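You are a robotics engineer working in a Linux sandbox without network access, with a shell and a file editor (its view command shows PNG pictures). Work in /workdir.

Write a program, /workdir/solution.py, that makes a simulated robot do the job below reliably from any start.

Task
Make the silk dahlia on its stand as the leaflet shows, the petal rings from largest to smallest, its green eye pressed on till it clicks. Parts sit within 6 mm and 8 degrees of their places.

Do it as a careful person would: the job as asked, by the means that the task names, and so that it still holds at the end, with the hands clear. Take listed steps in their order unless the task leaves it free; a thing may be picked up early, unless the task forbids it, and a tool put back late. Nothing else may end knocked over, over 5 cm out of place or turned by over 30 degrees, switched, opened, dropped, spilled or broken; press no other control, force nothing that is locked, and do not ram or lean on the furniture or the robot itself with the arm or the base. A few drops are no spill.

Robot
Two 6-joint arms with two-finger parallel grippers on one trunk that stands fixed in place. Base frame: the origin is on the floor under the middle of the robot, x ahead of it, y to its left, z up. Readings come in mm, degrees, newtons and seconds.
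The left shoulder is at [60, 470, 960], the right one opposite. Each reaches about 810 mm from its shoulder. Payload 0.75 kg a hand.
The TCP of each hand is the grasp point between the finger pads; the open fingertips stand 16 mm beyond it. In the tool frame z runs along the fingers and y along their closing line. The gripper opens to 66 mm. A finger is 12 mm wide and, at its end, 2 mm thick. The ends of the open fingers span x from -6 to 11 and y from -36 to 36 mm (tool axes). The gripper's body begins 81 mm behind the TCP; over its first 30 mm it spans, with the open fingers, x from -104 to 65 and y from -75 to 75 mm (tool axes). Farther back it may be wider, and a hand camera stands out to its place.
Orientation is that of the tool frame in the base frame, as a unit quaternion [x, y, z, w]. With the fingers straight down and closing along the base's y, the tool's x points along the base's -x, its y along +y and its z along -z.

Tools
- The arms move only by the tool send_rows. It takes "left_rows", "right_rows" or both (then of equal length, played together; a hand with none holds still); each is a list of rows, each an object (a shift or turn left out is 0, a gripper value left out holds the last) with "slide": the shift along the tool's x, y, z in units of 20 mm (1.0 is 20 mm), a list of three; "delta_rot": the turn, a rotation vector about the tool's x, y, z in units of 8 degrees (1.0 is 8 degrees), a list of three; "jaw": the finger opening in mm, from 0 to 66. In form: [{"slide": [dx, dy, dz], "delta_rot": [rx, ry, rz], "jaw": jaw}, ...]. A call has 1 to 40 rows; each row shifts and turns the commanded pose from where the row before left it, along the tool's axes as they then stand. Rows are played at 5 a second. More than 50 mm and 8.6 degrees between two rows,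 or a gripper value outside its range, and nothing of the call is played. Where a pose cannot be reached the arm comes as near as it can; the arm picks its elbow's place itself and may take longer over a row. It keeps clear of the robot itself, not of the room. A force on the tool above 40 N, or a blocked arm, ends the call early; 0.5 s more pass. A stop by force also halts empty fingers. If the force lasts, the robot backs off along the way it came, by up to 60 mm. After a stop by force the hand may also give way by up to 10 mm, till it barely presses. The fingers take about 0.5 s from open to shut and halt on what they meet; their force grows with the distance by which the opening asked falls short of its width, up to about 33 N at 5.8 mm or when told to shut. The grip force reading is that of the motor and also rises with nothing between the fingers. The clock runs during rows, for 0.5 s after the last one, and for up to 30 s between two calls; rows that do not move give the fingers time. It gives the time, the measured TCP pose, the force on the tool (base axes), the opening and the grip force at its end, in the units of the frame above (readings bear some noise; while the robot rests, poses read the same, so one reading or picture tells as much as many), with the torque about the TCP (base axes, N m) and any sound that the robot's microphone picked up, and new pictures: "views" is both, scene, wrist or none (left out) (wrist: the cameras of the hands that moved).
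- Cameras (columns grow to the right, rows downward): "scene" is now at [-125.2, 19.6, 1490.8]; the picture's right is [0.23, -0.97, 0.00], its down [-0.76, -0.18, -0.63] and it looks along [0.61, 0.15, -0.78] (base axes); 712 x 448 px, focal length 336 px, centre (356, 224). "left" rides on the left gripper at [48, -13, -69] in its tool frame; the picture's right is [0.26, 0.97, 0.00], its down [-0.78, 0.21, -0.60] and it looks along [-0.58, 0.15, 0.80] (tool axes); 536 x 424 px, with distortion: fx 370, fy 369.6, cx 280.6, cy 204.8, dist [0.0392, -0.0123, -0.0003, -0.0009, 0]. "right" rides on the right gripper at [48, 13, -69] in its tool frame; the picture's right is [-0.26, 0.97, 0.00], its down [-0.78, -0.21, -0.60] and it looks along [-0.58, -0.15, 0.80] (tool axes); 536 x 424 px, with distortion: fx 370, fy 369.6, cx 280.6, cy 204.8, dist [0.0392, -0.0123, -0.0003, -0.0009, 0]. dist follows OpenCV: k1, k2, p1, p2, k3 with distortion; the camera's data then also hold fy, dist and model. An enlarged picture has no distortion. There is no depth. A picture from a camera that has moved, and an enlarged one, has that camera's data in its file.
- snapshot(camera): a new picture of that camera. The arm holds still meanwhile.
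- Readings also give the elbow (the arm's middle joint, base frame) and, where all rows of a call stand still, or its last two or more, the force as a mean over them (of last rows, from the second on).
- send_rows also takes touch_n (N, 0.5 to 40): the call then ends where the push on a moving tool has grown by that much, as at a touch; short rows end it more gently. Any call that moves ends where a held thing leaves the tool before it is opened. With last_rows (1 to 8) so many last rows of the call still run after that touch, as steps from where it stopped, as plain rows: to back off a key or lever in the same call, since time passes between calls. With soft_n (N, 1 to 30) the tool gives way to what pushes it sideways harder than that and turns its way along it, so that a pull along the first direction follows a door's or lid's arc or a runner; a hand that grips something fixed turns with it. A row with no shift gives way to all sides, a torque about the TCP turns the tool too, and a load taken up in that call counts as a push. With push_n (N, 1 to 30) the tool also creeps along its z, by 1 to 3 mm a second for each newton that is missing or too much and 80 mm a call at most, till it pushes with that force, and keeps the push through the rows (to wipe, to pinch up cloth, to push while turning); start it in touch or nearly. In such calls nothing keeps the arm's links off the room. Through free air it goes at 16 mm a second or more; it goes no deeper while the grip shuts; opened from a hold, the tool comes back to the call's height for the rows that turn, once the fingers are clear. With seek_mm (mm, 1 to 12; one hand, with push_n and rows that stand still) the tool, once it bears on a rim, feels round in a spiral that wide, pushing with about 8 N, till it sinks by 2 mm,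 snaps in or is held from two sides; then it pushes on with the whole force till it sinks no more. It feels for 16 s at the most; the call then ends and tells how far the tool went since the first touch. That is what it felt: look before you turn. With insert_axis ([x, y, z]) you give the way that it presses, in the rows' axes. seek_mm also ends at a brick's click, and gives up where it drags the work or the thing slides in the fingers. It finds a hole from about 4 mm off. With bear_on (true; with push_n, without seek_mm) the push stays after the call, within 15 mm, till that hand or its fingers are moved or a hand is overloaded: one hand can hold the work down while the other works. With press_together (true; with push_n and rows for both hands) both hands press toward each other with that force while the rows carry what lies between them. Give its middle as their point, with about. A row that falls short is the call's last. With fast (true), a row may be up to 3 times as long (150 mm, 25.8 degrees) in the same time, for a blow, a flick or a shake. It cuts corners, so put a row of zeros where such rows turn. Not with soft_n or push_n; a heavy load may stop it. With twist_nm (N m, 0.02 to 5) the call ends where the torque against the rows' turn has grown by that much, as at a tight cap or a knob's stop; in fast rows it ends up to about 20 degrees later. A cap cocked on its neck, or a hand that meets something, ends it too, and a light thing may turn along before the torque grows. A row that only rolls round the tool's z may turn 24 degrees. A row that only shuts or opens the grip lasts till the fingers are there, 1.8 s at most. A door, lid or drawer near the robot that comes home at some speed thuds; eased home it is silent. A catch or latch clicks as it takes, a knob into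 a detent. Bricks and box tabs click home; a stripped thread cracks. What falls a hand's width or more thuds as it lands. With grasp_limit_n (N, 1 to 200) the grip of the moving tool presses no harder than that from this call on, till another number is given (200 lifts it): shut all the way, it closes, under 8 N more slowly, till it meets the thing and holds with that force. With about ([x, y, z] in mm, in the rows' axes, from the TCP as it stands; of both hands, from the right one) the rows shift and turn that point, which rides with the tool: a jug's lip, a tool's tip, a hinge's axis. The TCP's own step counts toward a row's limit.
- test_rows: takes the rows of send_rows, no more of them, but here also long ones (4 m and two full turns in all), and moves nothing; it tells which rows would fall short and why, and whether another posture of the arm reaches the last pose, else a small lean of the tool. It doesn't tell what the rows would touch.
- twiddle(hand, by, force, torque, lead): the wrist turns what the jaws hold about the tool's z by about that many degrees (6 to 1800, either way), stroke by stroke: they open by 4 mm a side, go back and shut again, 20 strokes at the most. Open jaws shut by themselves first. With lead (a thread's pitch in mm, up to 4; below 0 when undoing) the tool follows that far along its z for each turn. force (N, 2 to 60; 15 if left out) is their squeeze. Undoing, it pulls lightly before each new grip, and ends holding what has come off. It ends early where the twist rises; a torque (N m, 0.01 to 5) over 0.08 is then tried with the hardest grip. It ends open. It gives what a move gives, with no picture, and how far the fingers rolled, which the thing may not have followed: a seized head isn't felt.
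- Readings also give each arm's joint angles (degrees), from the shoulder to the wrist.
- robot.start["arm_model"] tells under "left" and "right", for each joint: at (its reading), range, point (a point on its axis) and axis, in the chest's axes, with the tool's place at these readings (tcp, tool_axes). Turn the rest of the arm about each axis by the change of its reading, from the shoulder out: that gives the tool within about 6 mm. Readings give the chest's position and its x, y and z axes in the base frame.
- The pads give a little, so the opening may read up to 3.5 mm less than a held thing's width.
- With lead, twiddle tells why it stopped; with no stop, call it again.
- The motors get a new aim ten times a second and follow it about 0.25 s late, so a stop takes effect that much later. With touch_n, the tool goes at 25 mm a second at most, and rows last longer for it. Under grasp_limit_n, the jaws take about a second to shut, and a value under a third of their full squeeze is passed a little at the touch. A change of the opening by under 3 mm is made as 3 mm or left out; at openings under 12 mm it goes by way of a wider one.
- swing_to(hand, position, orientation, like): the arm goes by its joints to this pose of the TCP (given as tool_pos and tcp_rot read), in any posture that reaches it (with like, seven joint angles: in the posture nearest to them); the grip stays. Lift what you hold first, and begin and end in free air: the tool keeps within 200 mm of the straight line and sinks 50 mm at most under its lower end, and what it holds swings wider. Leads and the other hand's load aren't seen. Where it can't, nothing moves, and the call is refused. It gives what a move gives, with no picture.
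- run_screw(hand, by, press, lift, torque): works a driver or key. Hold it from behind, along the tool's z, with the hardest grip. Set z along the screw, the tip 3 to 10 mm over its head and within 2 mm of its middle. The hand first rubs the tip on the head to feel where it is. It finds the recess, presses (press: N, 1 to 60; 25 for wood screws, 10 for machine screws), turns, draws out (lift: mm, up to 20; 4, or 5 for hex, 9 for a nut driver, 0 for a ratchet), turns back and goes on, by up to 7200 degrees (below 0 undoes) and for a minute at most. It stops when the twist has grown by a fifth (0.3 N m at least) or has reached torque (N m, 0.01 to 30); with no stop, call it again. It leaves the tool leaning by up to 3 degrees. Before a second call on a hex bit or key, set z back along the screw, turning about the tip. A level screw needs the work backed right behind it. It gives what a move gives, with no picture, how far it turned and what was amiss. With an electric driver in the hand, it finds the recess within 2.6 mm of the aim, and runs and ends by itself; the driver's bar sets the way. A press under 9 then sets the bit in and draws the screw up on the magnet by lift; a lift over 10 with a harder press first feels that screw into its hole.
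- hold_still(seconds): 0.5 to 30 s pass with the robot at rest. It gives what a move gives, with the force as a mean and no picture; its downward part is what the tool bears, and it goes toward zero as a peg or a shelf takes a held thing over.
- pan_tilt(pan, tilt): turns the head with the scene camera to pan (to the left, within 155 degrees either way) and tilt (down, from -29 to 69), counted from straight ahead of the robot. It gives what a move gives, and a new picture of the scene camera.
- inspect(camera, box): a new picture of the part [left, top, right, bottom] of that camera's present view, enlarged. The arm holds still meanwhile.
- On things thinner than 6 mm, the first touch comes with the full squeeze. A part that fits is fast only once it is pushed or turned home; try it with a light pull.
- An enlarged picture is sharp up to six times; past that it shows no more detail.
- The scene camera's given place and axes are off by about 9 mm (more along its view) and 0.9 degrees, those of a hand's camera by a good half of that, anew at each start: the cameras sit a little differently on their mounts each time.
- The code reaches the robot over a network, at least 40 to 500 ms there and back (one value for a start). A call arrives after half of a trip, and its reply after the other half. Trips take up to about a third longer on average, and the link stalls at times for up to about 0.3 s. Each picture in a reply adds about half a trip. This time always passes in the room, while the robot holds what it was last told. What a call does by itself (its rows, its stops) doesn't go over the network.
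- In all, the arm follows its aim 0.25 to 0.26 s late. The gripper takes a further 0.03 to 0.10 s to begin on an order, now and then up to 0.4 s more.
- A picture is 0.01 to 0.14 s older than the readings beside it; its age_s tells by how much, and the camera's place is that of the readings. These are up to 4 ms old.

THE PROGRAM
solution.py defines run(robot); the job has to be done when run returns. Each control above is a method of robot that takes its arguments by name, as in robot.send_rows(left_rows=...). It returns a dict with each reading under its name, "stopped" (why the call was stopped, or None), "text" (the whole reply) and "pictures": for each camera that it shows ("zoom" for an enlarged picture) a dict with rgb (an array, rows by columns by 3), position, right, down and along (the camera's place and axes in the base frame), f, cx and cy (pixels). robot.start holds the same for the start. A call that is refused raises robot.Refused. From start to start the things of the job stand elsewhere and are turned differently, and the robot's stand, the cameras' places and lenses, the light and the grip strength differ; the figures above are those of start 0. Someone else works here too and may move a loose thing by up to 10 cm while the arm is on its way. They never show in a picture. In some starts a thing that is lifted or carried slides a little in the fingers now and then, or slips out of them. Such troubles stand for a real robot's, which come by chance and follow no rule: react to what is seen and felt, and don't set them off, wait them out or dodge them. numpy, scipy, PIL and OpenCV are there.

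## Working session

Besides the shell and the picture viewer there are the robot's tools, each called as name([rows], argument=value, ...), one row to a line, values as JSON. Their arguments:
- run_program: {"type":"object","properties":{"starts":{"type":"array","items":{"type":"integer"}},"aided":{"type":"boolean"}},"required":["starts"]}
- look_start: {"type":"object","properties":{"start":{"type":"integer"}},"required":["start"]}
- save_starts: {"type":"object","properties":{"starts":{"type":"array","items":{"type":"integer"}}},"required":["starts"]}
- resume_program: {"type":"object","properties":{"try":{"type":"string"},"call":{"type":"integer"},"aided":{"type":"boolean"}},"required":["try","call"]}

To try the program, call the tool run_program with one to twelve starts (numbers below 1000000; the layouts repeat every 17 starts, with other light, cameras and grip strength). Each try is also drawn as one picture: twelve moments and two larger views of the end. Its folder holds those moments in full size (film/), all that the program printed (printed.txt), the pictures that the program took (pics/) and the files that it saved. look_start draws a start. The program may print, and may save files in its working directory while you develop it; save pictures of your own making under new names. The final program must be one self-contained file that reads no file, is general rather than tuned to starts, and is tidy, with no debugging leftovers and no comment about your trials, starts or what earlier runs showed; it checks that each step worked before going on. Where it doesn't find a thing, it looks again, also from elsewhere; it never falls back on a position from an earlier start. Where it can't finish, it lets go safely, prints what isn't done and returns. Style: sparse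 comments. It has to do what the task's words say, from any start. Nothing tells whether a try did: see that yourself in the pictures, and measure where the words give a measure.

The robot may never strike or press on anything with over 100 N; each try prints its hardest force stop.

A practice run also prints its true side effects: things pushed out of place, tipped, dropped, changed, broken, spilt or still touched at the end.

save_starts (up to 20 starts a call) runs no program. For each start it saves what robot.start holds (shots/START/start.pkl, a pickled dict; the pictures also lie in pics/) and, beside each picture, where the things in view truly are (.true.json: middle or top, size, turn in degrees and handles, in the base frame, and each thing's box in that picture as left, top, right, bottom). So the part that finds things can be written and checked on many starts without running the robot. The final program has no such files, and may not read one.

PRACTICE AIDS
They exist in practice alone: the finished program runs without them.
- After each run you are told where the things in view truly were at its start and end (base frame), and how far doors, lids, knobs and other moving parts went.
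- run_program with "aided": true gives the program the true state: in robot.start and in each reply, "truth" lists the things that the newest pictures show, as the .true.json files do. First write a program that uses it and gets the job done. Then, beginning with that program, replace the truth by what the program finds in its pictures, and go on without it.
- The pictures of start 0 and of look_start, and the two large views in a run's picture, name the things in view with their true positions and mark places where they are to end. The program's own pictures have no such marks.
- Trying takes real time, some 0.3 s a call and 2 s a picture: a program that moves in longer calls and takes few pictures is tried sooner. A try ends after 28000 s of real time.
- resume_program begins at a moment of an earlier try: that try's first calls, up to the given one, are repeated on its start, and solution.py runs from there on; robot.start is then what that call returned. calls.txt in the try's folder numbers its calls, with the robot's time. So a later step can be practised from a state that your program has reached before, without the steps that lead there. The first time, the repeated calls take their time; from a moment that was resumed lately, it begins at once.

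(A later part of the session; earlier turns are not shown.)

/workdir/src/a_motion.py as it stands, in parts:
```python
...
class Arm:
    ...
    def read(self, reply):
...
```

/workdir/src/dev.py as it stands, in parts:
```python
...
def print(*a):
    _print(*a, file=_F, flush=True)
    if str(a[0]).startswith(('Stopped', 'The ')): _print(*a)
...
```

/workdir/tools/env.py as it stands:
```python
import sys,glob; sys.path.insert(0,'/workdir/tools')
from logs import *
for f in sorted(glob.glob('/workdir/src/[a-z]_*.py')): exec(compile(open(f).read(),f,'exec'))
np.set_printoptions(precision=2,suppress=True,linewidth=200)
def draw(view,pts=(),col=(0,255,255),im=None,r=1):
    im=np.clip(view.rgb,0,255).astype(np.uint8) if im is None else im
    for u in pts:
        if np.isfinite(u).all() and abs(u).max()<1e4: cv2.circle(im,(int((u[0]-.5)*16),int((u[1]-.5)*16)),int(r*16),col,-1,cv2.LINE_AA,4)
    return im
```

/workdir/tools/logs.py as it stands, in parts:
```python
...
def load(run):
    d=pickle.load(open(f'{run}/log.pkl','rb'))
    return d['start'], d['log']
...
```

```bash
cd /workdir && cat src/e_hand.py src/f_table.py src/dev.py
```

```text
def finger_corners(width, side):
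    """One finger, from the middle of the fingertips: its end, and a section 18 mm farther back."""
    y = width / 2 + 0.05
    corners = [(5, y, 0), (-5, y, 0), (-5, y + 1.6, 0), (5, y + 1.6, 0),
               (7.9, y + 2.05, -18), (-11.9, y + 2.05, -18), (-11.9, y + 10.85, -18), (7.9, y + 10.85, -18)]
    return np.array(corners) * [1, side, 1]


class Hand(Arm):
    """An arm with its camera."""

    def __init__(self, robot, hand):
        super().__init__(robot, hand)
        first = View(robot.start["pictures"][hand])
        self.lens = first.f, first.middle, first.size
        self.mount = np.array([47.8, -12.64 * self.side, -69.45]), Rotation.from_matrix(first.axes @ self.R).as_matrix()
        self.bias = first.eye - self.p - self.R @ self.mount[0]
        self.tip = np.array([3.3, 0.0, 17.5])
        self.load = self.held = self.view = None
        self.forget()

    def forget(self):
        self.seat, self.sightings = self.mount, []
        self.correct(np.zeros(6))

    def release(self, jaw):
        self.unload()
        self.load = None
        self.grip(jaw)

    def parking(self):
        """Out of the way; with a load farther from the shoulder."""
        return PARK + [0, 25, -25, 0, 0, 0] if self.load else PARK

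    def before_camera(self, distance):
        """A point that the camera sees just above the fingertips."""
        return self.seat[0] + unit(self.tip - self.seat[0] + [8, 0, 0]) * distance

    def load_balls(self):
        if self.load is None:
            return NO_LOAD
        top, axis = self.held
        if self.load.name == "stem":
            return np.array([[*(top - axis * depth), 7] for depth in range(0, 179, 22)])
        end = top - axis * self.load.length
        return np.c_[np.vstack([circle(end, axis, self.load.size / 2 * k, 12) for k in (0.05, 0.5, 1)]), np.full(36, 3)]

    def camera(self):
        return Camera(self.p + self.R @ self.seat[0], self.seat[1] @ self.R.T, *self.lens)

    def look(self, points, border=0.0):
        box = self.camera().box(points, border)
        view = View(self.robot.inspect(camera=self.hand, box=box)["pictures"]["zoom"])
        R = Rotation.from_matrix(view.axes.T @ self.mount[1]).as_matrix()
        view.bias = view.eye - R @ self.mount[0] - self.told[0]
        self.locate(view.eye - R @ self.mount[0], R)
        camera = self.camera()
        view.eye, view.axes, self.view = camera.eye, camera.axes, view
        return view

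    def fit_errors(self, seen):
        """Add a sighting of a resting point and fit the joints' offsets and the camera's seat; gives its place and scatter."""
        self.sightings.append((self.motors, self.view.axes @ (seen - self.view.eye)))
        motors, point = (np.array(column) for column in zip(*self.sightings))
        spread = np.array([0.01, 0.5, 0.5, 3, 2, 3, 4, 4, 5, 0.6, 0.6, 0.6, 1])
        ray, far = unit(point), norm(point) / 150

        def places(x):
            p, R = self.fk(motors + x[:6])
            axes = R @ (self.mount[1] @ turn(x[9:12])).T
            seen = p + R @ (self.mount[0] + x[6:9]) + np.einsum("nij,nj->ni", axes, point * (1 + x[12] / 100 * far[:, None]))
            return seen, axes

        def errors(x):
            seen, axes = places(x)
            miss = np.einsum("nji,nj->ni", axes, seen - x[13:])
            return np.r_[across(miss, ray).ravel() / 0.2, np.sum(miss * ray, 1) / (0.5 * far ** 2), x[:13] / spread]

        x = np.r_[np.zeros(13), places(np.zeros(13))[0][0]]
        x = least_squares(errors, least_squares(errors, x).x, loss="soft_l1").x
        self.seat = self.mount[0] + x[6:9], self.mount[1] @ turn(x[9:12])
        self.correct(x[:6])
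        return x[13:], 0.2 * np.sort(norm(errors(x)[:3 * len(point)].reshape(-1, 3)))[-2:][0]

    def find_fingertips(self):
        def finger_lines(view, tip, axis):
            return np.vstack([hull_lines(view, finger_corners(view.jaw, side) + tip, 4, 0.7) for side in (-1, 1)])

        views = []
        for jaw in (60, 16):
            self.send([], jaw, rest=4)
            ends = np.vstack([finger_corners(jaw, side)[:4] for side in (-1, 1)]) + self.tip
            view = self.look(self.p + ends @ self.R.T, 10)
            view.eye, view.axes, view.jaw = self.seat[0], self.seat[1], self.width
            views.append(view)
        self.grip(60)
        tip, _, share = fit_shape(views, finger_lines, self.tip, UP, (20, 12, 6, 3, 2), (3, 0.01))
        print('tip', self.hand, tip, share)
        if share > 0.4 and norm(tip - self.tip) < 5:
            self.tip = tip


def viewing_poses(hand, target, posts, count):
    """Unlike postures from which the hand's camera sees the target."""
    rng = np.random.default_rng(0)
    R = np.array([leaning(UP, heading(rng.uniform(0, 360)), rng.uniform(0, 50)) for _ in range(1500)])
    R = turn(rng.normal(0, 6, (len(R), 3))) @ R
    ray = unit(unit(hand.tip - hand.seat[0]) + rng.uniform(-0.1, 0.1, (len(R), 3)) + [0.12, 0, 0.08])
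    p = target - np.einsum("nij,nj->ni", R, hand.seat[0] + ray * rng.uniform(135, 210, (len(R), 1)))
    q, cost = rate_poses(hand, p, R, posts)
    q = q[(cost < 2.5) & (np.einsum("nj,nj->n", R[:, 2], ray) < -0.78)]
    weighted = q * [3, 2, 1.5, 1.5, 1.5, 0.5]
    chosen = [np.argmin(norm(weighted - np.median(weighted, 0)))]
    while len(chosen) < count:
        chosen.append(np.argmax(norm(weighted[:, None] - weighted[chosen]).min(1)))
    order = [chosen.pop(0)]
    while chosen:
        order.append(chosen.pop(np.argmin(norm(q[chosen] - q[order[-1]]))))
    return q[order]


def finger_cloud(width):
    """Points along both fingers, from the middle of the fingertips."""
    corners = np.array([finger_corners(width, side) for side in (-1, 1)])
    return np.linspace(corners[:, :4], corners[:, :4] + 2.5 * (corners[:, 4:] - corners[:, :4]), 7).reshape(-1, 3)


class Head:
    """The scene camera."""

    def __init__(self, robot):
        self.robot = robot
        self.whole = View(robot.pan_tilt(pan=0, tilt=50)["pictures"]["scene"])
        self.fix = np.eye(3)

    def camera(self):
        return Camera(self.whole.eye, self.whole.axes @ self.fix.T, self.whole.f, self.whole.middle, self.whole.size)

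    def zoom(self, box):
        view = View(self.robot.inspect(camera="scene", box=[float(edge) for edge in box])["pictures"]["zoom"])
        view.axes = view.axes @ self.fix.T
        return view

    def tiles(self):
        """Enlarged pictures that cover the table."""
        pixels = self.camera().project(np.array([(x, y, TABLE) for x in AREA[0] for y in AREA[1]]))
        low, high = np.maximum(pixels.min(0), 0), np.minimum(pixels.max(0), self.whole.size)
        half = self.whole.size / 8
        spots = [np.linspace(a + h, b - h, int(np.ceil((b - a) / (1.95 * h)))) for a, b, h in zip(low, high, half)]
        return [self.zoom([x - half[0], y - half[1], x + half[0], y + half[1]]) for x in spots[0] for y in spots[1]]

    def correct(self, seen, true):
        self.fix = turn_onto(seen - self.whole.eye, true - self.whole.eye) @ self.fix


PINE = np.array([170, 142, 106])


def blurred(image, width):
    return cv2.GaussianBlur(image.astype(np.float32), (0, 0), width, borderType=cv2.BORDER_REPLICATE)


def room(mask):
    """The distance from each pixel to the nearest one outside the mask."""
    return cv2.distanceTransform(mask.astype(np.uint8), cv2.DIST_L2, 5)


def peaks(score, least, apart):
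    """Pixels of the score's peaks, the highest first."""
    rows, columns = np.nonzero((score > least) & (score == ndimage.maximum_filter(score, apart)))
    found = []
    for k in np.argsort(-score[rows, columns])[:200]:
        if all(norm(pixel - [columns[k], rows[k]]) > apart / 2 for pixel in found):
            found.append(np.array([columns[k], rows[k]], float))
    return found


def match(image, shape, reach, turns, step=2):
    """How much more of the image lies inside shape(u, v) than round it, and at which turn most so."""
    small = cv2.resize(image.astype(np.float32), None, fx=1 / step, fy=1 / step, interpolation=cv2.INTER_AREA)
    y, x = np.mgrid[-reach // step:reach // step + 1, -reach // step:reach // step + 1] * step
    scores = []
    for c, s, _ in heading(turns):
        inside, outside = shape(x * c + y * s, y * c - x * s)
        scores.append(cv2.filter2D(small, -1, np.float32(inside / inside.sum() - outside / outside.sum())))
    size = image.shape[::-1]
    return cv2.resize(np.max(scores, 0), size), cv2.resize(np.float32(turns)[np.argmax(scores, 0)], size, interpolation=cv2.INTER_NEAREST)


def collar_shape(u, v):
    leaves = np.hypot((np.abs(u) - 34) / 27, v / 15)
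    return (leaves < 0.9) | (np.hypot(u, v) < 6), (leaves > 1.2) & (leaves < 1.5) & (np.abs(u) > 10)


def leaflet_shape(u, v):
    inside = (np.abs(u) < 200) & (v > 0) & (v < 50)
    return inside, ~inside & (np.abs(u) < 250) & (v > -16) & (v < 50)


class Table(View):
    """Pictures from one place, joined to a view straight down with a pixel to the millimetre of the table."""

    def __init__(self, views):
        eye, corner = views[0].eye, np.array(AREA)[::-1, 0]
        Camera.__init__(self, eye, [[0, 1, 0], [1, 0, 0], -UP], eye[2] - TABLE, eye[1::-1] - corner, np.ptp(AREA, 1)[::-1])
        self.pixels = np.dstack(np.indices(self.size[::-1])[::-1]) + 0.5
        self.points = self.place(self.pixels, TABLE)
        total, weights = 0.0, 1e-6
        for view in views:
            pixels = view.project(self.points)
            weight = np.clip(np.minimum(pixels, view.size - pixels).min(-1), 0, 20) * (view.depth(self.points) > 0)
            total, weights = total + view.colours(pixels) * weight[..., None], weights + weight
        self.open = weights > 2
        rgb = total / weights[..., None]
        self.rgb = blurred(rgb * PINE / np.median(rgb[self.open], 0), 0.7)
        hue, self.saturation, self.value = cv2.split(cv2.cvtColor(self.rgb / 255, cv2.COLOR_RGB2HSV))
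        self.hue = (hue + 90) % 360 - 90

    def place(self, pixels, z):
        return self.on_plane(pixels, UP * z)

    def coloured(self, low, high, saturation):
        return self.open & (self.hue > low) & (self.hue < high) & (self.saturation > saturation)

    def outline(self, points):
        mask = np.zeros(self.open.shape, np.uint8)
        return cv2.fillConvexPoly(mask, cv2.convexHull(self.project(points).astype(np.int32)), 1) > 0

    def covered(self, posts):
        """What lies in or behind these posts."""
        mask = np.zeros(self.open.shape, bool)
        for x, y, radius, top in posts:
            mask |= self.outline(np.vstack([circle([x, y, z], UP, radius) for z in (TABLE, min(top, self.eye[2] - 60))]))
        return mask

    def top(self):
        """What lies behind the table's front edge."""
        wood = blurred(self.coloured(20, 55, 0.2) & (self.value > 0.36), 4) > 0.8
        right, left = np.median(wood.argmax(0).reshape(2, -1), 1)
        return self.pixels[..., 1] > right + (left - right) * (2 * self.pixels[..., 0] / self.size[0] - 0.5) + 12

    def leaflet(self):
        """Posts along the leaflet, found by its long pale lower edge."""
        pale = np.clip((0.3 - self.saturation) / 0.15, 0, 1) * self.open * (self.points[..., 0] > 500)
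        score, turns = match(pale, leaflet_shape, 256, np.arange(-30, 31, 2.0), 4)
        for pixel in peaks(score, 0.3, 200)[:1]:
            c, s, _ = heading(turns[int(pixel[1]), int(pixel[0])])
            return [(*self.place(pixel + [u * c - 58 * s, u * s + 58 * c], TABLE)[:2], 66, 1005) for u in range(-180, 181, 20)]
        return []

    def stand(self, guess, spread):
        """The middle of the stand's top."""
        def is_grey(view, top, axis):
            columns, rows = np.clip(view.project(circle(top, axis, 42)), 0, view.size - 1).astype(int).T
            return np.percentile(self.saturation[rows, columns], 20) < 0.2

        top, _, share = find_shape(self, guess, [UP], rim_lines, 2, spread, is_grey, 0.1, 20)
        return self.place(self.project(top), STAND_TOP) if share > 0.3 else None

    def stem(self):
        """The tip of the stem where it stands in its block."""
        green = self.coloured(52, 150, 0.25)
        thin = green & (room(room(green) < 5) > 7)
        heights = np.arange(-KNOB - 10, 11, 2)
        tips = self.place(self.pixels[thin][::2], BOARD + STEM_LENGTH)
        pixels = self.project(tips[:, None] + UP * heights[:, None]) - 0.5
        along = ndimage.map_coordinates(np.float32(room(~thin) < 3), np.moveaxis(pixels, -1, 0)[::-1], order=0)
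        score = along @ np.where((heights > -KNOB) & (heights < 0), 1, -1) / len(heights)
        return tips[np.argmax(score)] if score.max(initial=0) > 0.55 else None

    def greens(self, collars, posts):
        """Pixels that may be leaf collars, and those that may be the calyx."""
        green, found = self.coloured(76, 150, 0.25) & ~self.covered(posts), []
        green = room(room(green) < 4) <= 4
        for _ in range(collars):
            score, turns = match(green, collar_shape, 80, np.arange(0, 180, 10.0))
            for pixel in peaks(score, 0.55, 60)[:1]:
                c, s, _ = heading(turns[int(pixel[1]), int(pixel[0])])
                offsets = self.pixels - pixel
                green &= np.hypot((offsets @ [c, s] / 68) ** 2, (offsets @ [-s, c] / 25) ** 2) > 1
                found.append(pixel)
        rest = peaks(blurred(green, 12), 0.07, 45)
        return found + rest[::-1], rest

    def pinks(self):
        """The middle and width of each pink patch; patches that touch are parted at their neck."""
        pink = ndimage.binary_fill_holes(self.coloured(-60, 10, 0.2))
        depth, labels = blurred(room(pink), 4), ndimage.label(pink)[0]
        seeds = np.array(peaks(depth, 7, 51)).reshape(-1, 2)
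        cells = tuple(seeds.astype(int).T[::-1])
        found = []
        for k, label in enumerate(labels[cells]):
            pixels = self.pixels[labels == label]
            pixels = pixels[np.argmin(norm(pixels[:, None] - seeds) - depth[cells] + 1e4 * (labels[cells] != label), 1) == k]
            if len(pixels) > 300:
                points = self.place(cv2.convexHull(np.float32(pixels))[:, 0], BOARD + 18)
                points = across(points, unit(points.mean(0) - self.eye))
                found.append((pixels.mean(0), norm(points[:, None] - points).max()))
        return found

    def creams(self, posts):
        """The cream ring hardly differs from the table but by the edges of its petals."""
        plain = self.open & (self.hue > 12) & (self.hue < 55) & (self.saturation < 0.62) & ~self.covered(posts)
        light = np.log(self.value + 0.05)
        gy, gx = np.gradient(light - blurred(light, 2.5))
        strength = np.hypot(gx, gy) + 1e-6
        weight = np.clip(strength / 0.012 - 0.6, 0, 1) * (room(plain) > 7) * (self.value > 0.9 * blurred(self.value, 14))
        xx, xy, yy = (blurred(weight * a * b / strength ** 2, 11) for a, b in ((gx, gx), (gx, gy), (gy, gy)))
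        self.dbg = score = xx + yy - np.hypot(xx - yy, 2 * xy)
        return peaks(score, 0.14, 50)[:3]

    def find(self, parts, posts):
        """Places at which each part may lie, the likeliest first; the posts are things that could pass for one."""
        collars, calyxes = self.greens(sum(part.colour == "leaf" for part in parts), posts)
        pixels = {"leaf": collars, "green": calyxes, "cream": self.creams(posts),
                  "yellow": peaks(blurred(self.coloured(30, 52, 0.68), 8), 0.15, 40),
                  "lime": peaks(blurred(room(self.coloured(52, 78, 0.5)) > 2.5, 5), 0.15, 30)}
        found = {part: pixels.get(part.colour, []) for part in parts}
        rings, pinks = [part for part in parts if part.colour == "pink"], self.pinks()
        misfit = np.array([[width - 0.965 * ring.size for _, width in pinks] for ring in rings]).reshape(len(rings), len(pinks))
        for ring, pink in zip(*linear_sum_assignment(np.minimum(misfit ** 2, 900))):
            if -30 < misfit[ring, pink] < 10:
                found[rings[ring]] = [pinks[pink][0]]
        return {part: [np.r_[self.place(pixel, BOARD + (part.length + part.rim) * 0.6)[:2], BOARD + part.length] for pixel in found[part]]
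                for part in parts}

    def free_spot(self, hands, radius, posts):
        """A bare place on the table, well within these hands' reach and with room to work."""
        bare = self.coloured(30, 45, 0.1) & (np.abs(self.value - blurred(self.value, 5)) < 0.15 * self.value)
        gap = room(np.pad(blurred(bare, 1.5) > 0.5, 1))[1:-1, 1:-1] - radius
        reach = np.max([np.abs(norm(self.points[..., :2] - hand.shoulder[:2]) - 470) for hand in hands], 0)
        cost = np.maximum(35 - gap, 0) * 10 + reach
        room_round = np.minimum(gap_to(self.points, posts), self.points[..., 1] - AREA[1][0] - 20)
        cost += 200 * (self.points[..., 0] < 340) + np.maximum(140 - room_round, 0)
        return self.points.reshape(-1, 3)[np.argmin(cost)]


import pickle as _pickle, traceback as _tb, time as _time
class Spy:
    def __init__(s, robot):
        s._r = robot; s.start = robot.start; s.Refused = robot.Refused; s.log = []; s.tag = None; s.n = 0; s.truth = {}
        s.t = 0
    def __getattr__(s, name):
        f = getattr(s._r, name)
        def call(**k):
            s.n += 1
            r = f(**k)
            e = {a: b for a, b in r.items() if a not in ('pictures', 'arm_model')}
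            e['pictures'] = {c: {**{a: b for a, b in p.items() if a != 'rgb'}, 'png': cv2.imencode('.jpg', p['rgb'][..., ::-1], [cv2.IMWRITE_JPEG_QUALITY, 96, cv2.IMWRITE_JPEG_SAMPLING_FACTOR, cv2.IMWRITE_JPEG_SAMPLING_FACTOR_444])[1]} for c, p in (r.get('pictures') or {}).items()}
            s.t = r.get('t', s.t)
            if r.get('heard'): print('  [%d] HEARD' % s.n, r['heard'])
            if r.get('stopped'): print('  [%d] STOP' % s.n, r['stopped'])
            s.log.append(dict(n=s.n, call=name, args=k, tag=s.tag, r=e))
            return r
        return call
    def save(s):
        _pickle.dump(dict(start=s.start, log=s.log), open('log.pkl', 'wb'))
np.set_printoptions(precision=2, suppress=True, linewidth=200)
_F = open('notes.txt', 'w')
_print = print
def print(*a):
    _print(*a, file=_F, flush=True)
    if str(a[0]).startswith(('Stopped', 'The ')): _print(*a)
def note(*a): print('  [%d]' % SPY.n, *a)
_run = run
def run(robot):
    global SPY
    SPY = Spy(robot)
    try:
        _run(SPY)
    except Exception:
        print(_tb.format_exc()); _print(_tb.format_exc()[-300:])
    SPY.save()
    print('END calls', SPY.n, 'cpu', round(_time.process_time()))
_fs = find_shape
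def find_shape(view, guess, axes, shape, *a, **k):
    out = _fs(view, guess, axes, shape, *a, **k)
    if 'SPY' in globals() and shape.__name__ != 'eye_lines':
        SPY.log[-1].setdefault('shape', []).append((shape.__name__, view.eye, view.axes, guess, axes, [x for x in a if not callable(x)], out))
    return out
_fb = find_bore
def find_bore(view, *a):
    out = _fb(view, *a)
    if 'SPY' in globals(): SPY.log[-1].setdefault('bore', []).append((view.eye, view.axes, a, out))
    return out
```

```bash
cd /workdir && ls runs | tail -12; cat tools/p.sh tools/t.sh; sed -n '/124 mm ring/,$p' runs/045_start70/notes.txt | cut -c1-170 | head -90
```

```text
043_start78
044_start51
044_start62
044_start68
044_start75
044_start78
044_start86
045_start68
045_start70
045_start71
045_start78
045_start86
#!/bin/bash
# p.sh start [from-pattern]: printed text of the last run of a start
f=$(ls -d /workdir/runs/*_start$1 | tail -1)/notes.txt
if [ -n "$2" ]; then sed -n "/$2/,\$p" $f; else cat $f; fi
#!/bin/bash
# t.sh RUNPREFIX: only the unusual lines
for d in /workdir/runs/$1*; do echo "#### $d"; grep -E "^==|TROUBLE|MISS|STOP|HEARD|SURVEY (ste.* None|[^s].*)$|sight.*share 0.[0-5]|set down|pressed|END|in hand.*(moved ([4-9]|[1-9][0-9])|turned ([6-9]|[1-9][0-9])|mark 0\.[0-3])|NOTE" $d/notes.txt | grep -v -E "SURVEY .*\] \[|SURVEY stem None None|HEARD snap" | awk '/^==/{h=$0;next}{if(h){print h;h=""};print}' | cut -c1-${2:-130}; done
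  [47] calibrated left 124 mm ring 11 [ 0.   -0.02 -0.09 -1.99  2.47 -2.4 ] scatter 0.56
tip left [ 2.18  0.14 18.64] 0.548
== calibrate ['right']
  [87] calibrated right calyx 11 [-0.    0.26 -0.07  1.53  0.33 -1.99] scatter 0.12
tip right [ 3.22 -0.9  17.26] 0.5943775100401606
== align []
  [97]    sight stand's hole [472.99  13.4  779.79] share 0.75
  [99]    sight stand's hole [473.    14.15 778.94] share 0.68
  [103]    sight stand's hole [479.8   24.05 775.05] share 0.72
  [105]    sight stand's hole [479.82  23.86 774.65] share 0.62
  [110]    sight stand's hole [473.34  14.21 780.02] share 0.70
  [110] waists [ 1.11 -0.26] 780.941498402318 775.4718928869744
  [120] SURVEY first leaf collar [ 609.26 -193.06  766.  ] [ 523.46 -142.36  766.  ]
  [120] SURVEY second leaf collar [ 534.18 -153.08  766.  ] [ 596.58 -180.38  766.  ]
  [120] SURVEY 48 mm ring [ 393.19 -338.61  757.  ] [655.15  62.09 757.  ]
== set_stem []
  [133] stem [-0.14  0.31 -2.83]
  [135] stem in hand [21.16 -1.57 -3.8 ] 3.7
  [137] stem in hand [21.43 -0.8  -4.74] 3.7
  [139] stem in hand [19.63 -0.84 -3.93] 3.7
  [142]    sight stand's hole [482.02  20.68 779.31] share 0.78
  [147]    sight stand's hole [484.    21.75 778.05] share 0.66
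  [148] foot [-0.58 11.05] angle 87
  [150] stem in hand [19.56 -0.89 -3.79] 3.7
  [153]    sight stand's hole [484.23  21.51 777.2 ] share 0.51
  [159] foot [-1.39  1.22] angle 87
  [174] planted [  0.31   0.61 -29.21] [5.1 4.5 1. ]
  [181] tip [ -0.03   0.24 143.97]
== put_on ['first leaf collar']
  [193]    view [ 5.9  -0.89 -4.37] tilt 14 34 mark 1.00
  [196]    view [ 5.75 -1.01 -4.11] tilt 14 81 mark 1.00
  [206] at [ 0.09 -0.67  0.36] up -0.2 [0.9 1.1 2. ] tilt 14 lean 38
  [208] in hand [ 4.68 -0.63 10.41] moved 0.5 turned 0.0 lean 38.3 side 0.0 seen 37.9 0.2 mark 0.92 12.2
  [208]    covered 6.9 reached 9.4
  [210] in hand [ 4.69 -0.62 10.38] moved 0.0 turned 0.5 lean 37.8 side 0.0 seen 37.3 0.5 mark 0.93 12.2
  [212] in hand [ 4.79 -0.61 10.47] moved 0.1 turned 0.0 lean 37.8 side 0.0 seen 37.6 0.9 mark 0.77 12.2
  [218] in hand [ 4.8  -0.61 10.45] moved 0.0 turned 0.0 lean 37.8 side 0.0 seen 37.5 0.8 mark 0.76 12.2
  [230] down [ -0.24  -0.12 -45.76] [0.3 1.1 1.3] share 0.88
  [234] top first leaf collar dz 1.8 miss 0.2 share 0.80
== put_on ['second leaf collar']
  [240]    view [ 1.01 -2.64  1.99] tilt 1 22 mark 1.00
  [243]    view [ 0.88 -3.01  1.84] tilt 1 74 mark 1.00
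  [253] at [ 0.59 -0.08  0.08] up 0.3 [-3.  -2.4  2.5] tilt 0 lean 38
  [255] in hand [ 4.2  -0.65 11.11] moved 0.7 turned 0.2 lean 38.3 side 0.0 seen 38.5 -0.5 mark 0.94 11.5
  [255]    covered 6.2 reached 8.5
  [257] in hand [ 4.21 -0.64 11.09] moved 0.0 turned 0.0 lean 38.3 side 0.0 seen 38.2 -0.1 mark 0.93 11.5
  [261] TROUBLE the second leaf collar sits badly in the fingers
  [266] set down second leaf collar [ 529.5 -500.5  750.5] tilt 12
  [285] SURVEY 48 mm ring [655.15  62.09 757.  ] [ 773.52 -150.39  757.  ]
  [291]    view [  2.89 -11.98  -4.37] tilt 0 27 mark 1.00
  [294]    view [  2.93 -12.14  -4.65] tilt 0 60 mark 0.99
  [305] at [ 0.02  1.06 -0.66] up 0.5 [-2.7 -1.6  2.2] tilt 0 lean 38
  [307] in hand [ 5.21 -0.55 11.83] moved 1.7 turned 0.3 lean 37.8 side 0.0 seen 38.1 -0.4 mark 0.93 11.5
  [307]    covered 5.4 reached 8.6
  [309] in hand [ 5.18 -0.56 11.88] moved 0.1 turned 0.0 lean 37.8 side 0.0 seen 37.7 -0.3 mark 0.94 11.5
  [312] in hand [ 5.16 -0.54 11.81] moved 0.1 turned 0.0 lean 37.8 side 0.0 seen 38.0 0.1 mark 0.86 11.5
  [318] in hand [ 5.17 -0.57 11.8 ] moved 0.0 turned 0.0 lean 37.8 side 0.0 seen 37.6 0.2 mark 0.90 11.5
  [331] down [ -0.21  -0.18 -45.75] [0.1 0.2 2.2] share 0.88
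  [335] top second leaf collar dz 1.1 miss 0.5 share 0.69
== put_on ['calyx']
  [341]    view [ 0.2  -3.46  3.25] tilt 0 20 mark 1.00
  [344]    view [ 0.3  -3.87  3.33] tilt 1 69 mark 1.00
  [355] at [ 0.59  0.63 -0.3 ] up 0.6 [-2.8 -2.3  2.2] tilt 0 lean 41
  [357] in hand [ 1.34 -0.68 12.5 ] moved 0.6 turned 0.1 lean 41.1 side 0.0 seen 41.3 0.4 mark 0.93 12.6
  [357]    covered 4.8 reached 5.6
  [359] in hand [ 1.34 -0.69 12.49] moved 0.0 turned 0.0 lean 41.1 side 0.0 seen 41.1 0.3 mark 0.97 12.6
  [361] in hand [ 1.16 -0.6  12.42] moved 0.2 turned 0.0 lean 41.1 side 0.0 seen 41.2 0.1 mark 0.91 12.6
  [367] in hand [ 1.18 -0.59 12.39] moved 0.0 turned 0.0 lean 41.1 side 0.0 seen 41.5 -0.3 mark 0.89 12.6
  [378] down [ -0.41   0.45 -43.79] [1.1 1.5 2.2] share 0.91
  [382] top calyx dz 3.1 miss 0.3 share 0.77
== put_on ['124 mm ring']
  [388]    view [3.27 6.61 2.1 ] tilt 2 13 mark 0.78
  [391]    view [3.12 6.96 1.61] tilt 0 69 mark 0.79
  [407] at [-1.32 -1.03  1.37] up -1.9 [-3.4  0.1  2.3] tilt 0 lean 38
  [409] in hand [ 1.51  0.1  13.04] moved 1.9 turned 0.5 lean 37.8 side 0.0 seen 37.0 0.5 mark 0.85 13.3
  [409]    covered 5.6 reached 7.1
  [411] in hand [ 1.53  0.08 13.02] moved 0.0 turned 0.0 lean 37.8 side 0.0 seen 37.6 0.8 mark 0.90 13.3
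  [414] in hand [ 1.72  0.04 12.92] moved 0.2 turned 0.0 lean 37.8 side 0.0 seen 38.1 0.2 mark 0.80 12.9
  [420] in hand [ 1.75  0.02 12.87] moved 0.1 turned 0.0 lean 37.8 side 0.0 seen 38.0 1.1 mark 0.89 12.9
  [432] down [ -0.03   0.38 -45.95] [ 1.  -1.4  1.7] share 0.95
  [436] top 124 mm ring dz 2.0 miss 0.2 share 0.85
== put_on ['110 mm ring']
  [441]    view [-1.21  6.13 -0.96] tilt 21 21 mark 0.88
  [444]    view [-1.03  6.09 -1.3 ] tilt 22 74 mark 0.79
  [452] at [0.24 0.02 0.14] up 0.0 [ 0.7 -1.1  1.9] tilt 21 lean 38
  [454] in hand [ 0.6   0.04 13.63] moved 0.8 turned 0.3 lean 38.6 side 0.0 seen 38.3 -0.1 mark 0.89 12.6
  [454]    covered 5.0 reached 6.0
  [456] in hand [ 0.71  0.01 13.42] moved 0.2 turned 0.0 lean 38.6 side 0.0 seen 38.1 0.2 mark 0.85 12.2
  [458] in hand [ 0.68  0.04 13.46] moved 0.1 turned 0.0 lean 38.6 side 0.0 seen 38.3 0.2 mark 0.89 12.2
  [464] in hand [ 0.56  0.05 13.67] moved 0.2 turned 0.0 lean 38.6 side 0.0 seen 38.2 -0.5 mark 0.79 12.2
```

```bash
cd /workdir && sed -n '/== put_on \[.110 mm ring/,$p' runs/045_start70/notes.txt | cut -c1-170 | sed -n 9,70p; cat tools/tr.py tools/show.py; ls runs/045_start70 runs/045_start70/film
```

```text
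  [464] in hand [ 0.56  0.05 13.67] moved 0.2 turned 0.0 lean 38.6 side 0.0 seen 38.2 -0.5 mark 0.79 12.2
  [467] STOP stopped in row 2 (left hand): the held thing left the tool; the commanded pose is now the measured one
  [467] TROUBLE stopped in row 2 (left hand): the held thing left the tool; the commanded pose is now the measured one
  [484] SURVEY 96 mm ring [307.09 349.62 757.  ] [541.17 200.41 757.  ]
  [484] SURVEY 82 mm ring [540.24 200.1  757.  ] [ 699.67 -127.14  757.  ]
  [484] SURVEY 48 mm ring [ 773.52 -150.39  757.  ] [671.65 164.93 757.  ]
  [489]    view [2.69 5.32 0.14] tilt 21 27 mark 0.79
  [492]    view [ 2.98  5.39 -0.43] tilt 27 36 mark 0.88
  [500] at [ 0.48 -0.72 -0.21] up 0.5 [-2.7  1.7  1.7] tilt 27 lean 38
  [502] in hand [ 2.08  0.04 14.66] moved 1.5 turned 0.5 lean 38.0 side 0.0 seen 36.2 1.4 mark 0.79 12.6
  [502]    covered 4.0 reached 6.1
  [504] in hand [ 2.06  0.03 14.67] moved 0.0 turned 0.5 lean 37.5 side 0.0 seen 35.8 1.1 mark 0.80 12.6
  [507] in hand [ 1.95  0.03 14.7 ] moved 0.1 turned 0.5 lean 37.0 side 0.0 seen 35.8 1.7 mark 0.85 12.6
  [513] in hand [ 1.95  0.05 14.71] moved 0.0 turned 0.0 lean 37.0 side 0.0 seen 36.2 1.4 mark 0.71 12.6
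  [525] down [  0.26  -1.03 -45.67] [ 1.5 -1.4  1.4] share 0.90
  [529] top 110 mm ring dz 11.7 miss 0.3 share 0.87
  [534] top 110 mm ring dz 9.2 miss 0.4 share 0.73
  [539] top 110 mm ring dz 8.9 miss 0.2 share 0.87
  [544] top 110 mm ring dz 9.6 miss 0.4 share 0.73
  [546] TROUBLE the 110 mm ring is not seen in its place
  [563] SURVEY 110 mm ring None None
  [563] SURVEY 48 mm ring [671.65 164.93 757.  ] [ 385.43 -327.94  757.  ]
  [565] top 110 mm ring dz 9.3 miss 0.2 share 0.88
  [571] top 110 mm ring dz 9.6 miss 0.5 share 0.75
  [577] top 110 mm ring dz 9.3 miss 0.2 share 0.85
  [583] top 110 mm ring dz 9.7 miss 0.5 share 0.76
  [596] SURVEY 110 mm ring None None
  [596] SURVEY 48 mm ring [ 385.43 -327.94  757.  ] [671.65 164.93 757.  ]
  [596] NOTE search [600.  90. 740.]
  [598] NOTE search [600. -90. 740.]
  [601] NOTE search [380. 130. 740.]
  [604] NOTE search [ 380. -130.  740.]
  [607] NOTE search [560. 400. 740.]
  [610] NOTE search [ 560. -400.  740.]
  [613] NOTE search [380. 400. 740.]
  [616] NOTE search [ 380. -400.  740.]
  [619] TROUBLE the 110 mm ring is not to be seen
  [635] SURVEY 110 mm ring None None
  [635] SURVEY 48 mm ring [671.65 164.93 757.  ] [ 385.43 -326.97  757.  ]
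  [637] top 110 mm ring dz 9.1 miss 0.0 share 0.81
  [643] top 110 mm ring dz 9.7 miss 0.4 share 0.69
  [649] top 110 mm ring dz 8.6 miss 0.1 share 0.87
  [655] top 110 mm ring dz 9.9 miss 0.4 share 0.73
  [668] SURVEY 110 mm ring None None
  [668] SURVEY 48 mm ring [ 385.43 -326.97  757.  ] [671.65 163.96 757.  ]
  [668] NOTE search [600.  90. 740.]
  [670] NOTE search [600. -90. 740.]
  [673] NOTE search [380. 130. 740.]
  [676] NOTE search [ 380. -130.  740.]
  [679] NOTE search [560. 400. 740.]
  [682] NOTE search [ 560. -400.  740.]
  [685] NOTE search [380. 400. 740.]
  [688] NOTE search [ 380. -400.  740.]
  [691] TROUBLE the 110 mm ring is not to be seen
  [708] SURVEY 110 mm ring None None
  [708] SURVEY 48 mm ring [671.65 163.96 757.  ] [ 385.43 -327.94  757.  ]
  [710] top 110 mm ring dz 8.7 miss 0.0 share 0.85
  [716] top 110 mm ring dz 9.9 miss 0.3 share 0.77
  [722] top 110 mm ring dz 9.0 miss 0.0 share 0.86
  [728] top 110 mm ring dz 10.1 miss 0.3 share 0.71
  [741] SURVEY 110 mm ring None None
  [741] SURVEY 48 mm ring [ 385.43 -327.94  757.  ] [672.62 164.93 757.  ]
# tr.py RUN from to name [hand]: truth of a thing with the hand's readings
import sys; sys.path.insert(0,'/workdir/tools')
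from logs import *
s,L=load(sys.argv[1]); a,b=int(sys.argv[2]),int(sys.argv[3]); name=sys.argv[4]; size=int(sys.argv[5]) if len(sys.argv)>5 else None
for e in L[a-1:b]:
    r=e['r']; h='left' if 'left_rows' in e['args'] else 'right'
    T=[(t['centre'],t.get('tilt')) for t in r.get('truth',[]) if name in t['name'] and (size is None or t['size'][0]==size)]
    if e['call']=='send_rows': print(e['n'],h[0],r[h+'_tool_pos'],'w',r[h+'_gripper_width'],r[h+'_grasp_force'],r[h+'_contact_force'],r.get('heard') or '',*[str(t).replace('.0','') for t in T])
    else: print(e['n'],e['call'],*[str(t).replace('.0','') for t in T])
import sys
exec(open('/workdir/tools/env.py').read())
s,L=load(sys.argv[1] if '/' in sys.argv[1] else last(sys.argv[1]))
a,b=int(sys.argv[2]),int(sys.argv[3]); cols=int(sys.argv[4]) if len(sys.argv)>4 else 4
ims=[];lab=[]
for e in L:
    if a<=e['n']<=b and e['r']['pictures']:
        ims.append(pic(e)['rgb']); lab.append(f"{e['n']} {e['tag'] or ''}")
sheet(ims,cols,1400//cols,labels=lab)
runs/045_start70:
calls.txt
film
film.png
log.pkl
notes.txt
pics
printed.txt
solution.py

runs/045_start70/film:
00_0s.png
01_76s.png
02_140s.png
03_283s.png
04_542s.png
05_754s.png
06_1001s.png
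07_1132s.png
08_1436s.png
09_1802s.png
10_1920s.png
11_2094s.png
```

```bash
cd /workdir && python3 tools/tr.py runs/045_start70 456 470 ring 110 | cut -c1-200; python3 tools/show.py runs/045_start70 255 262 3; cp /tmp/m.png /tmp/m1.png; python3 tools/show.py runs/045_start70 452 466 3
```

```text
456 inspect ([353, 170, 785], 21)
457 l [485.2, 27.4, 979.6] w 12.2 16.1 [-3.9, 2.3, 0.0]  ([486, 25, 973], 1)
458 inspect ([486, 25, 973], 1)
459 l [485.7, 26.5, 957.3] w 12.2 16.3 [1.3, -0.7, 1.0]  ([486, 24, 952], 0)
460 l [486.3, 26.1, 956.2] w 12.2 16.3 [1.2, 0.0, 1.4]  ([487, 23, 950], 0)
461 l [485.3, 25.9, 947.2] w 12.2 16.5 [1.2, -0.4, 1.9]  ([486, 23, 941], 0)
462 l [486.1, 25.9, 945.9] w 12.2 16.3 [0.3, 0.4, 1.2]  ([487, 23, 940], 0)
463 l [486.5, 25.7, 945.1] w 12.2 16.5 [0.1, 0.3, 1.2]  ([487, 23, 939], 0)
464 inspect ([487, 23, 939], 0)
465 l [487.0, 25.6, 942.0] w 12.2 16.2 [1.2, -2.6, 3.0]  ([488, 23, 936], 0)
466 l [486.8, 25.8, 939.9] w 12.2 16.0 [-0.2, 1.1, 1.2]  ([488, 23, 934], 0)
467 l [487.9, 25.5, 934.9] w 0.0 25.2 [-1.3, 1.5, 0.5]  ([486, 22, 870], 1)
468 l [487.2, 25.7, 935.8] w 0.0 26.1 [-3.3, 3.1, -0.5]  ([486, 22, 870], 1)
469 l [487.2, 25.6, 936.2] w 21.8 0.1 [-4.2, 3.0, -1.0]  ([486, 22, 870], 1)
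470 l [489.7, 22.3, 985.6] w 21.8 0.1 [-2.8, 2.6, -1.1]  ([486, 22, 870], 1)
```

View /tmp/m.png

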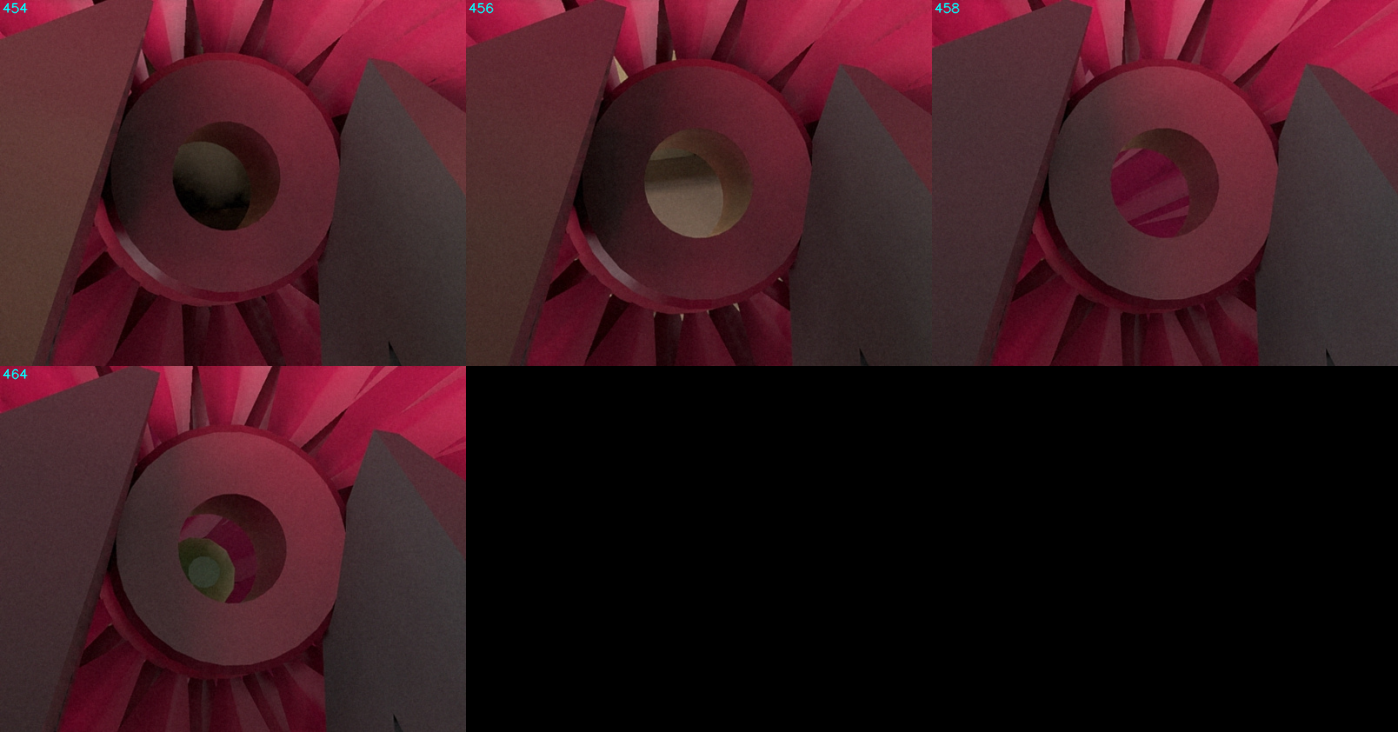

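View /tmp/m1.png

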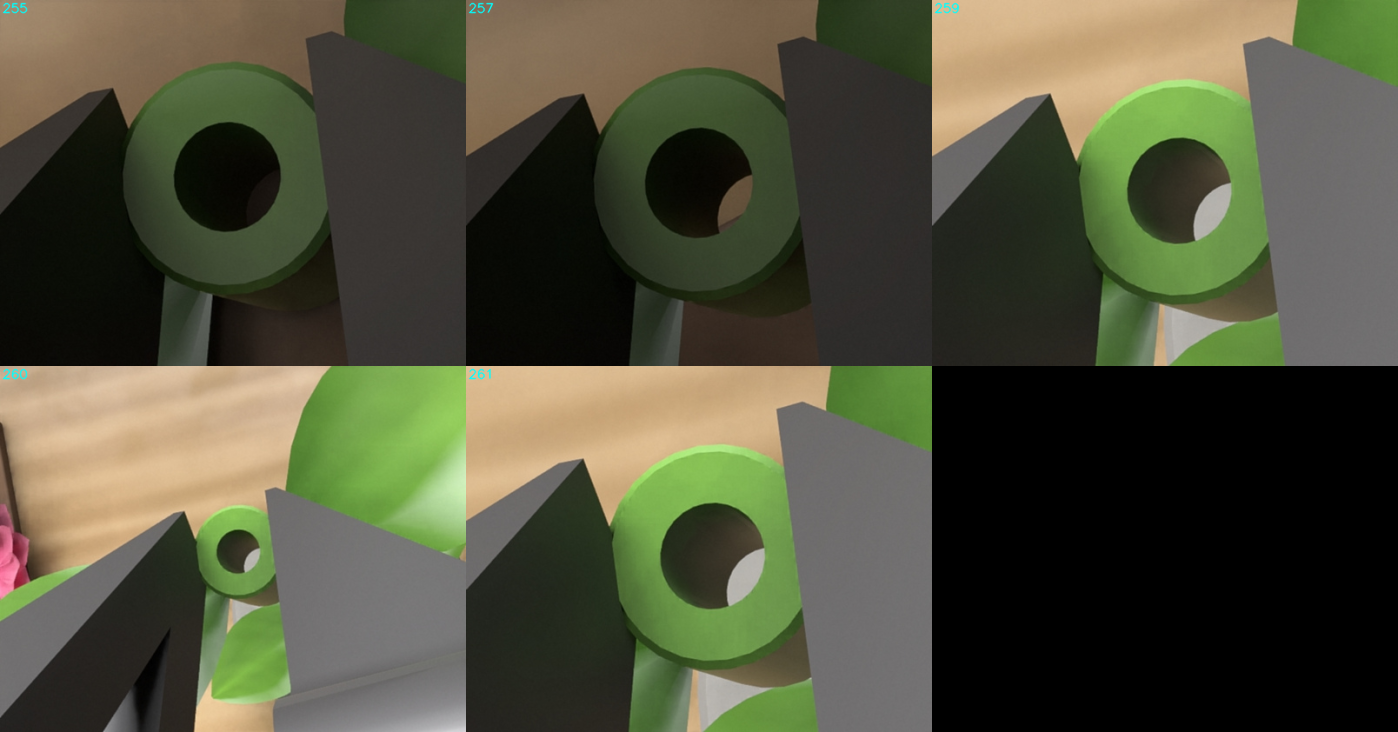

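```bash
cd /workdir && cat tools/env.py tools/logs.py tools/bores.py tools/fake.py tools/sub.py; python3 - <<'E'
import sys
exec(open('/workdir/tools/env.py').read())
s,L=load('runs/045_start70')
for e in L[254:262]:
    if 'bore' in e:
        for eye,axes,a,out in e['bore']: print(e['n'],a[2:],out[1],out[0][0][0]-a[0])
E
```

```text
import sys,glob; sys.path.insert(0,'/workdir/tools')
from logs import *
for f in sorted(glob.glob('/workdir/src/[a-z]_*.py')): exec(compile(open(f).read(),f,'exec'))
np.set_printoptions(precision=2,suppress=True,linewidth=200)
def draw(view,pts=(),col=(0,255,255),im=None,r=1):
    im=np.clip(view.rgb,0,255).astype(np.uint8) if im is None else im
    for u in pts:
        if np.isfinite(u).all() and abs(u).max()<1e4: cv2.circle(im,(int((u[0]-.5)*16),int((u[1]-.5)*16)),int(r*16),col,-1,cv2.LINE_AA,4)
    return im
import pickle, cv2, glob, numpy as np
def load(run):
    d=pickle.load(open(f'{run}/log.pkl','rb'))
    return d['start'], d['log']
def pic(e,cam=None):
    ps=e['r']['pictures']; p=dict(ps[cam] if cam else next(iter(ps.values())))
    p['rgb']=np.ascontiguousarray(cv2.imdecode(p['png'],1)[...,::-1]); return p
def last(start='*'): return sorted(glob.glob(f'runs/*_start{start}'))[-1]
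def sheet(ims,cols=4,W=380,out='/tmp/m.png',labels=None):
    ims=[cv2.resize(m,(W,int(m.shape[0]*W/m.shape[1])),interpolation=cv2.INTER_AREA) for m in ims]
    H=max(m.shape[0] for m in ims); rows=(len(ims)+cols-1)//cols
    o=np.zeros((rows*H,cols*W,3),np.uint8)
    for i,m in enumerate(ims):
        if m.ndim==2: m=np.dstack([m]*3)
        o[(i//cols)*H:(i//cols)*H+m.shape[0],(i%cols)*W:(i%cols+1)*W]=m
        if labels: cv2.putText(o,str(labels[i]),((i%cols)*W+2,(i//cols)*H+12),0,.42,(0,255,255),1,cv2.LINE_AA)
    cv2.imwrite(out,o[...,::-1])
def plot(panels,out='/tmp/m.png',W=1400,H=300):
    ims=[]
    for x,Y,name in panels:
        im=np.full((H,W,3),255,np.uint8); x=np.array(x,float); Y=np.array(Y,float).reshape(len(x),-1); lo,hi=Y.min(),Y.max()
        X=(40+(x-x.min())/np.ptp(x)*(W-50)).astype(int)
        for v in np.linspace(lo,hi,7):
            y=int(H-10-(v-lo)/(hi-lo)*(H-20)); cv2.line(im,(40,y),(W,y),(220,220,220)); cv2.putText(im,'%.1f'%v,(0,y+4),0,.4,(0,0,0))
        for k in range(0,len(x),max(1,len(x)//14)): cv2.putText(im,'%g'%x[k],(X[k],H-2),0,.4,(0,0,0))
        for k,c in zip(range(Y.shape[1]),[(0,0,255),(0,160,0),(255,0,0),(0,160,220),(200,0,200),(0,0,0)]):
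            P=np.c_[X,(H-10-(Y[:,k]-lo)/(hi-lo)*(H-20)).astype(int)]
            cv2.polylines(im,[P],False,c,1,cv2.LINE_AA)
            for p in P: cv2.circle(im,tuple(map(int,p)),2,c,-1)
        cv2.putText(im,name,(60,14),0,.5,(0,0,0)); ims.append(im)
    cv2.imwrite(out,np.vstack(ims))
exec(open('/workdir/tools/env.py').read())
def dataset(pattern):
    D=[]
    for run in sorted(glob.glob(pattern)):
        s,L=load(run)
        for e in L:
            for eye,axes,a,out in e.get('bore',[]):
                D.append(dict(run=run,n=e['n'],e=e,eye=eye,axes=axes,a=a,out=out))
    return D
def view_of(d):
    v=View(pic(d['e'])); v.eye,v.axes=d['eye'],d['axes']; return v
def show(d,out,gain=True):
    v=view_of(d); im=np.clip(v.rgb*(min(2.5,130/v.rgb.mean()) if gain else 1),0,255).astype(np.uint8)
    (top,axis),_=out[0]
    draw(v,v.project(circle(top,axis,d['a'][2],24)),im=im,r=1.5); draw(v,v.project(circle(top,axis,d['a'][3],24)),(255,255,0),im=im,r=1.5)
    c=np.clip(v.project(d['a'][0] if out[1]==0 else top),0,v.size).astype(int); h=int(min(210,v.scale(top)*9.5))
    return cv2.getRectSubPix(im,(2*h,2*h),tuple(map(float,c)))
exec(open('/workdir/tools/env.py').read())
import json,types
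def note(*a): pass
def layout(k):
    s=pickle.load(open(f'/workdir/shots/{k}/start.pkl','rb'))
    T=[]
    for f in glob.glob(f'/workdir/shots/{k}/**/*.true.json',recursive=True):
        for t in (lambda j: j if isinstance(j,list) else j.get('things',j))(json.load(open(f))):
            if not any(u['name']==t['name'] and u['centre']==t['centre'] for u in T): T.append(t)
    return s,T
def job_for(k):
    s,T=layout(k)
    job=Job(types.SimpleNamespace(start=s,Refused=RuntimeError)); job.aligned=True
    by=lambda n:[t for t in T if n in t['name']]
    job.stand=np.r_[by('stand')[0]['centre'][:2],780.]; job.tip=job.stand+UP*TIP_HEIGHT
    job.block=np.r_[by('dahlia stem')[0]['centre'][:2],780.]
    rings=sorted(by('petal ring'),key=lambda t:-t['size'][0])
    things=by('collar')+by('calyx')+rings+by('crown')+by('eye')
    job.loose.remove(job.stem)
    for p,t in zip(job.parts,things): p.place=np.r_[t['centre'][:2],748+p.length]; p.truth=t
    for h in job.hands: h.q=PARK.copy(); h.p,h.R=h.fk(PARK); h.look=lambda *a:None
    return job,len(things)
def sub(f,a,b):
    f='/workdir/src/'+f
    s=open(f).read(); assert s.count(a)==1,(f,a,s.count(a)); open(f,'w').write(s.replace(a,b))
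255 (3.0, 5.9, 6, 28) 0.9427083333333334 [ 0.65  0.27 -0.36]
257 (3.0, 5.9, 6, 28) 0.9270833333333334 [ 0.23 -0.13  0.09]
259 (3.0, 5.9, 6, 28) 0.0 [0. 0. 0.]
260 (3.0, 5.9, 16, 56) 0.0 [0. 0. 0.]
261 (3.0, 5.9, 6, 14) 0.0 [0. 0. 0.]
```

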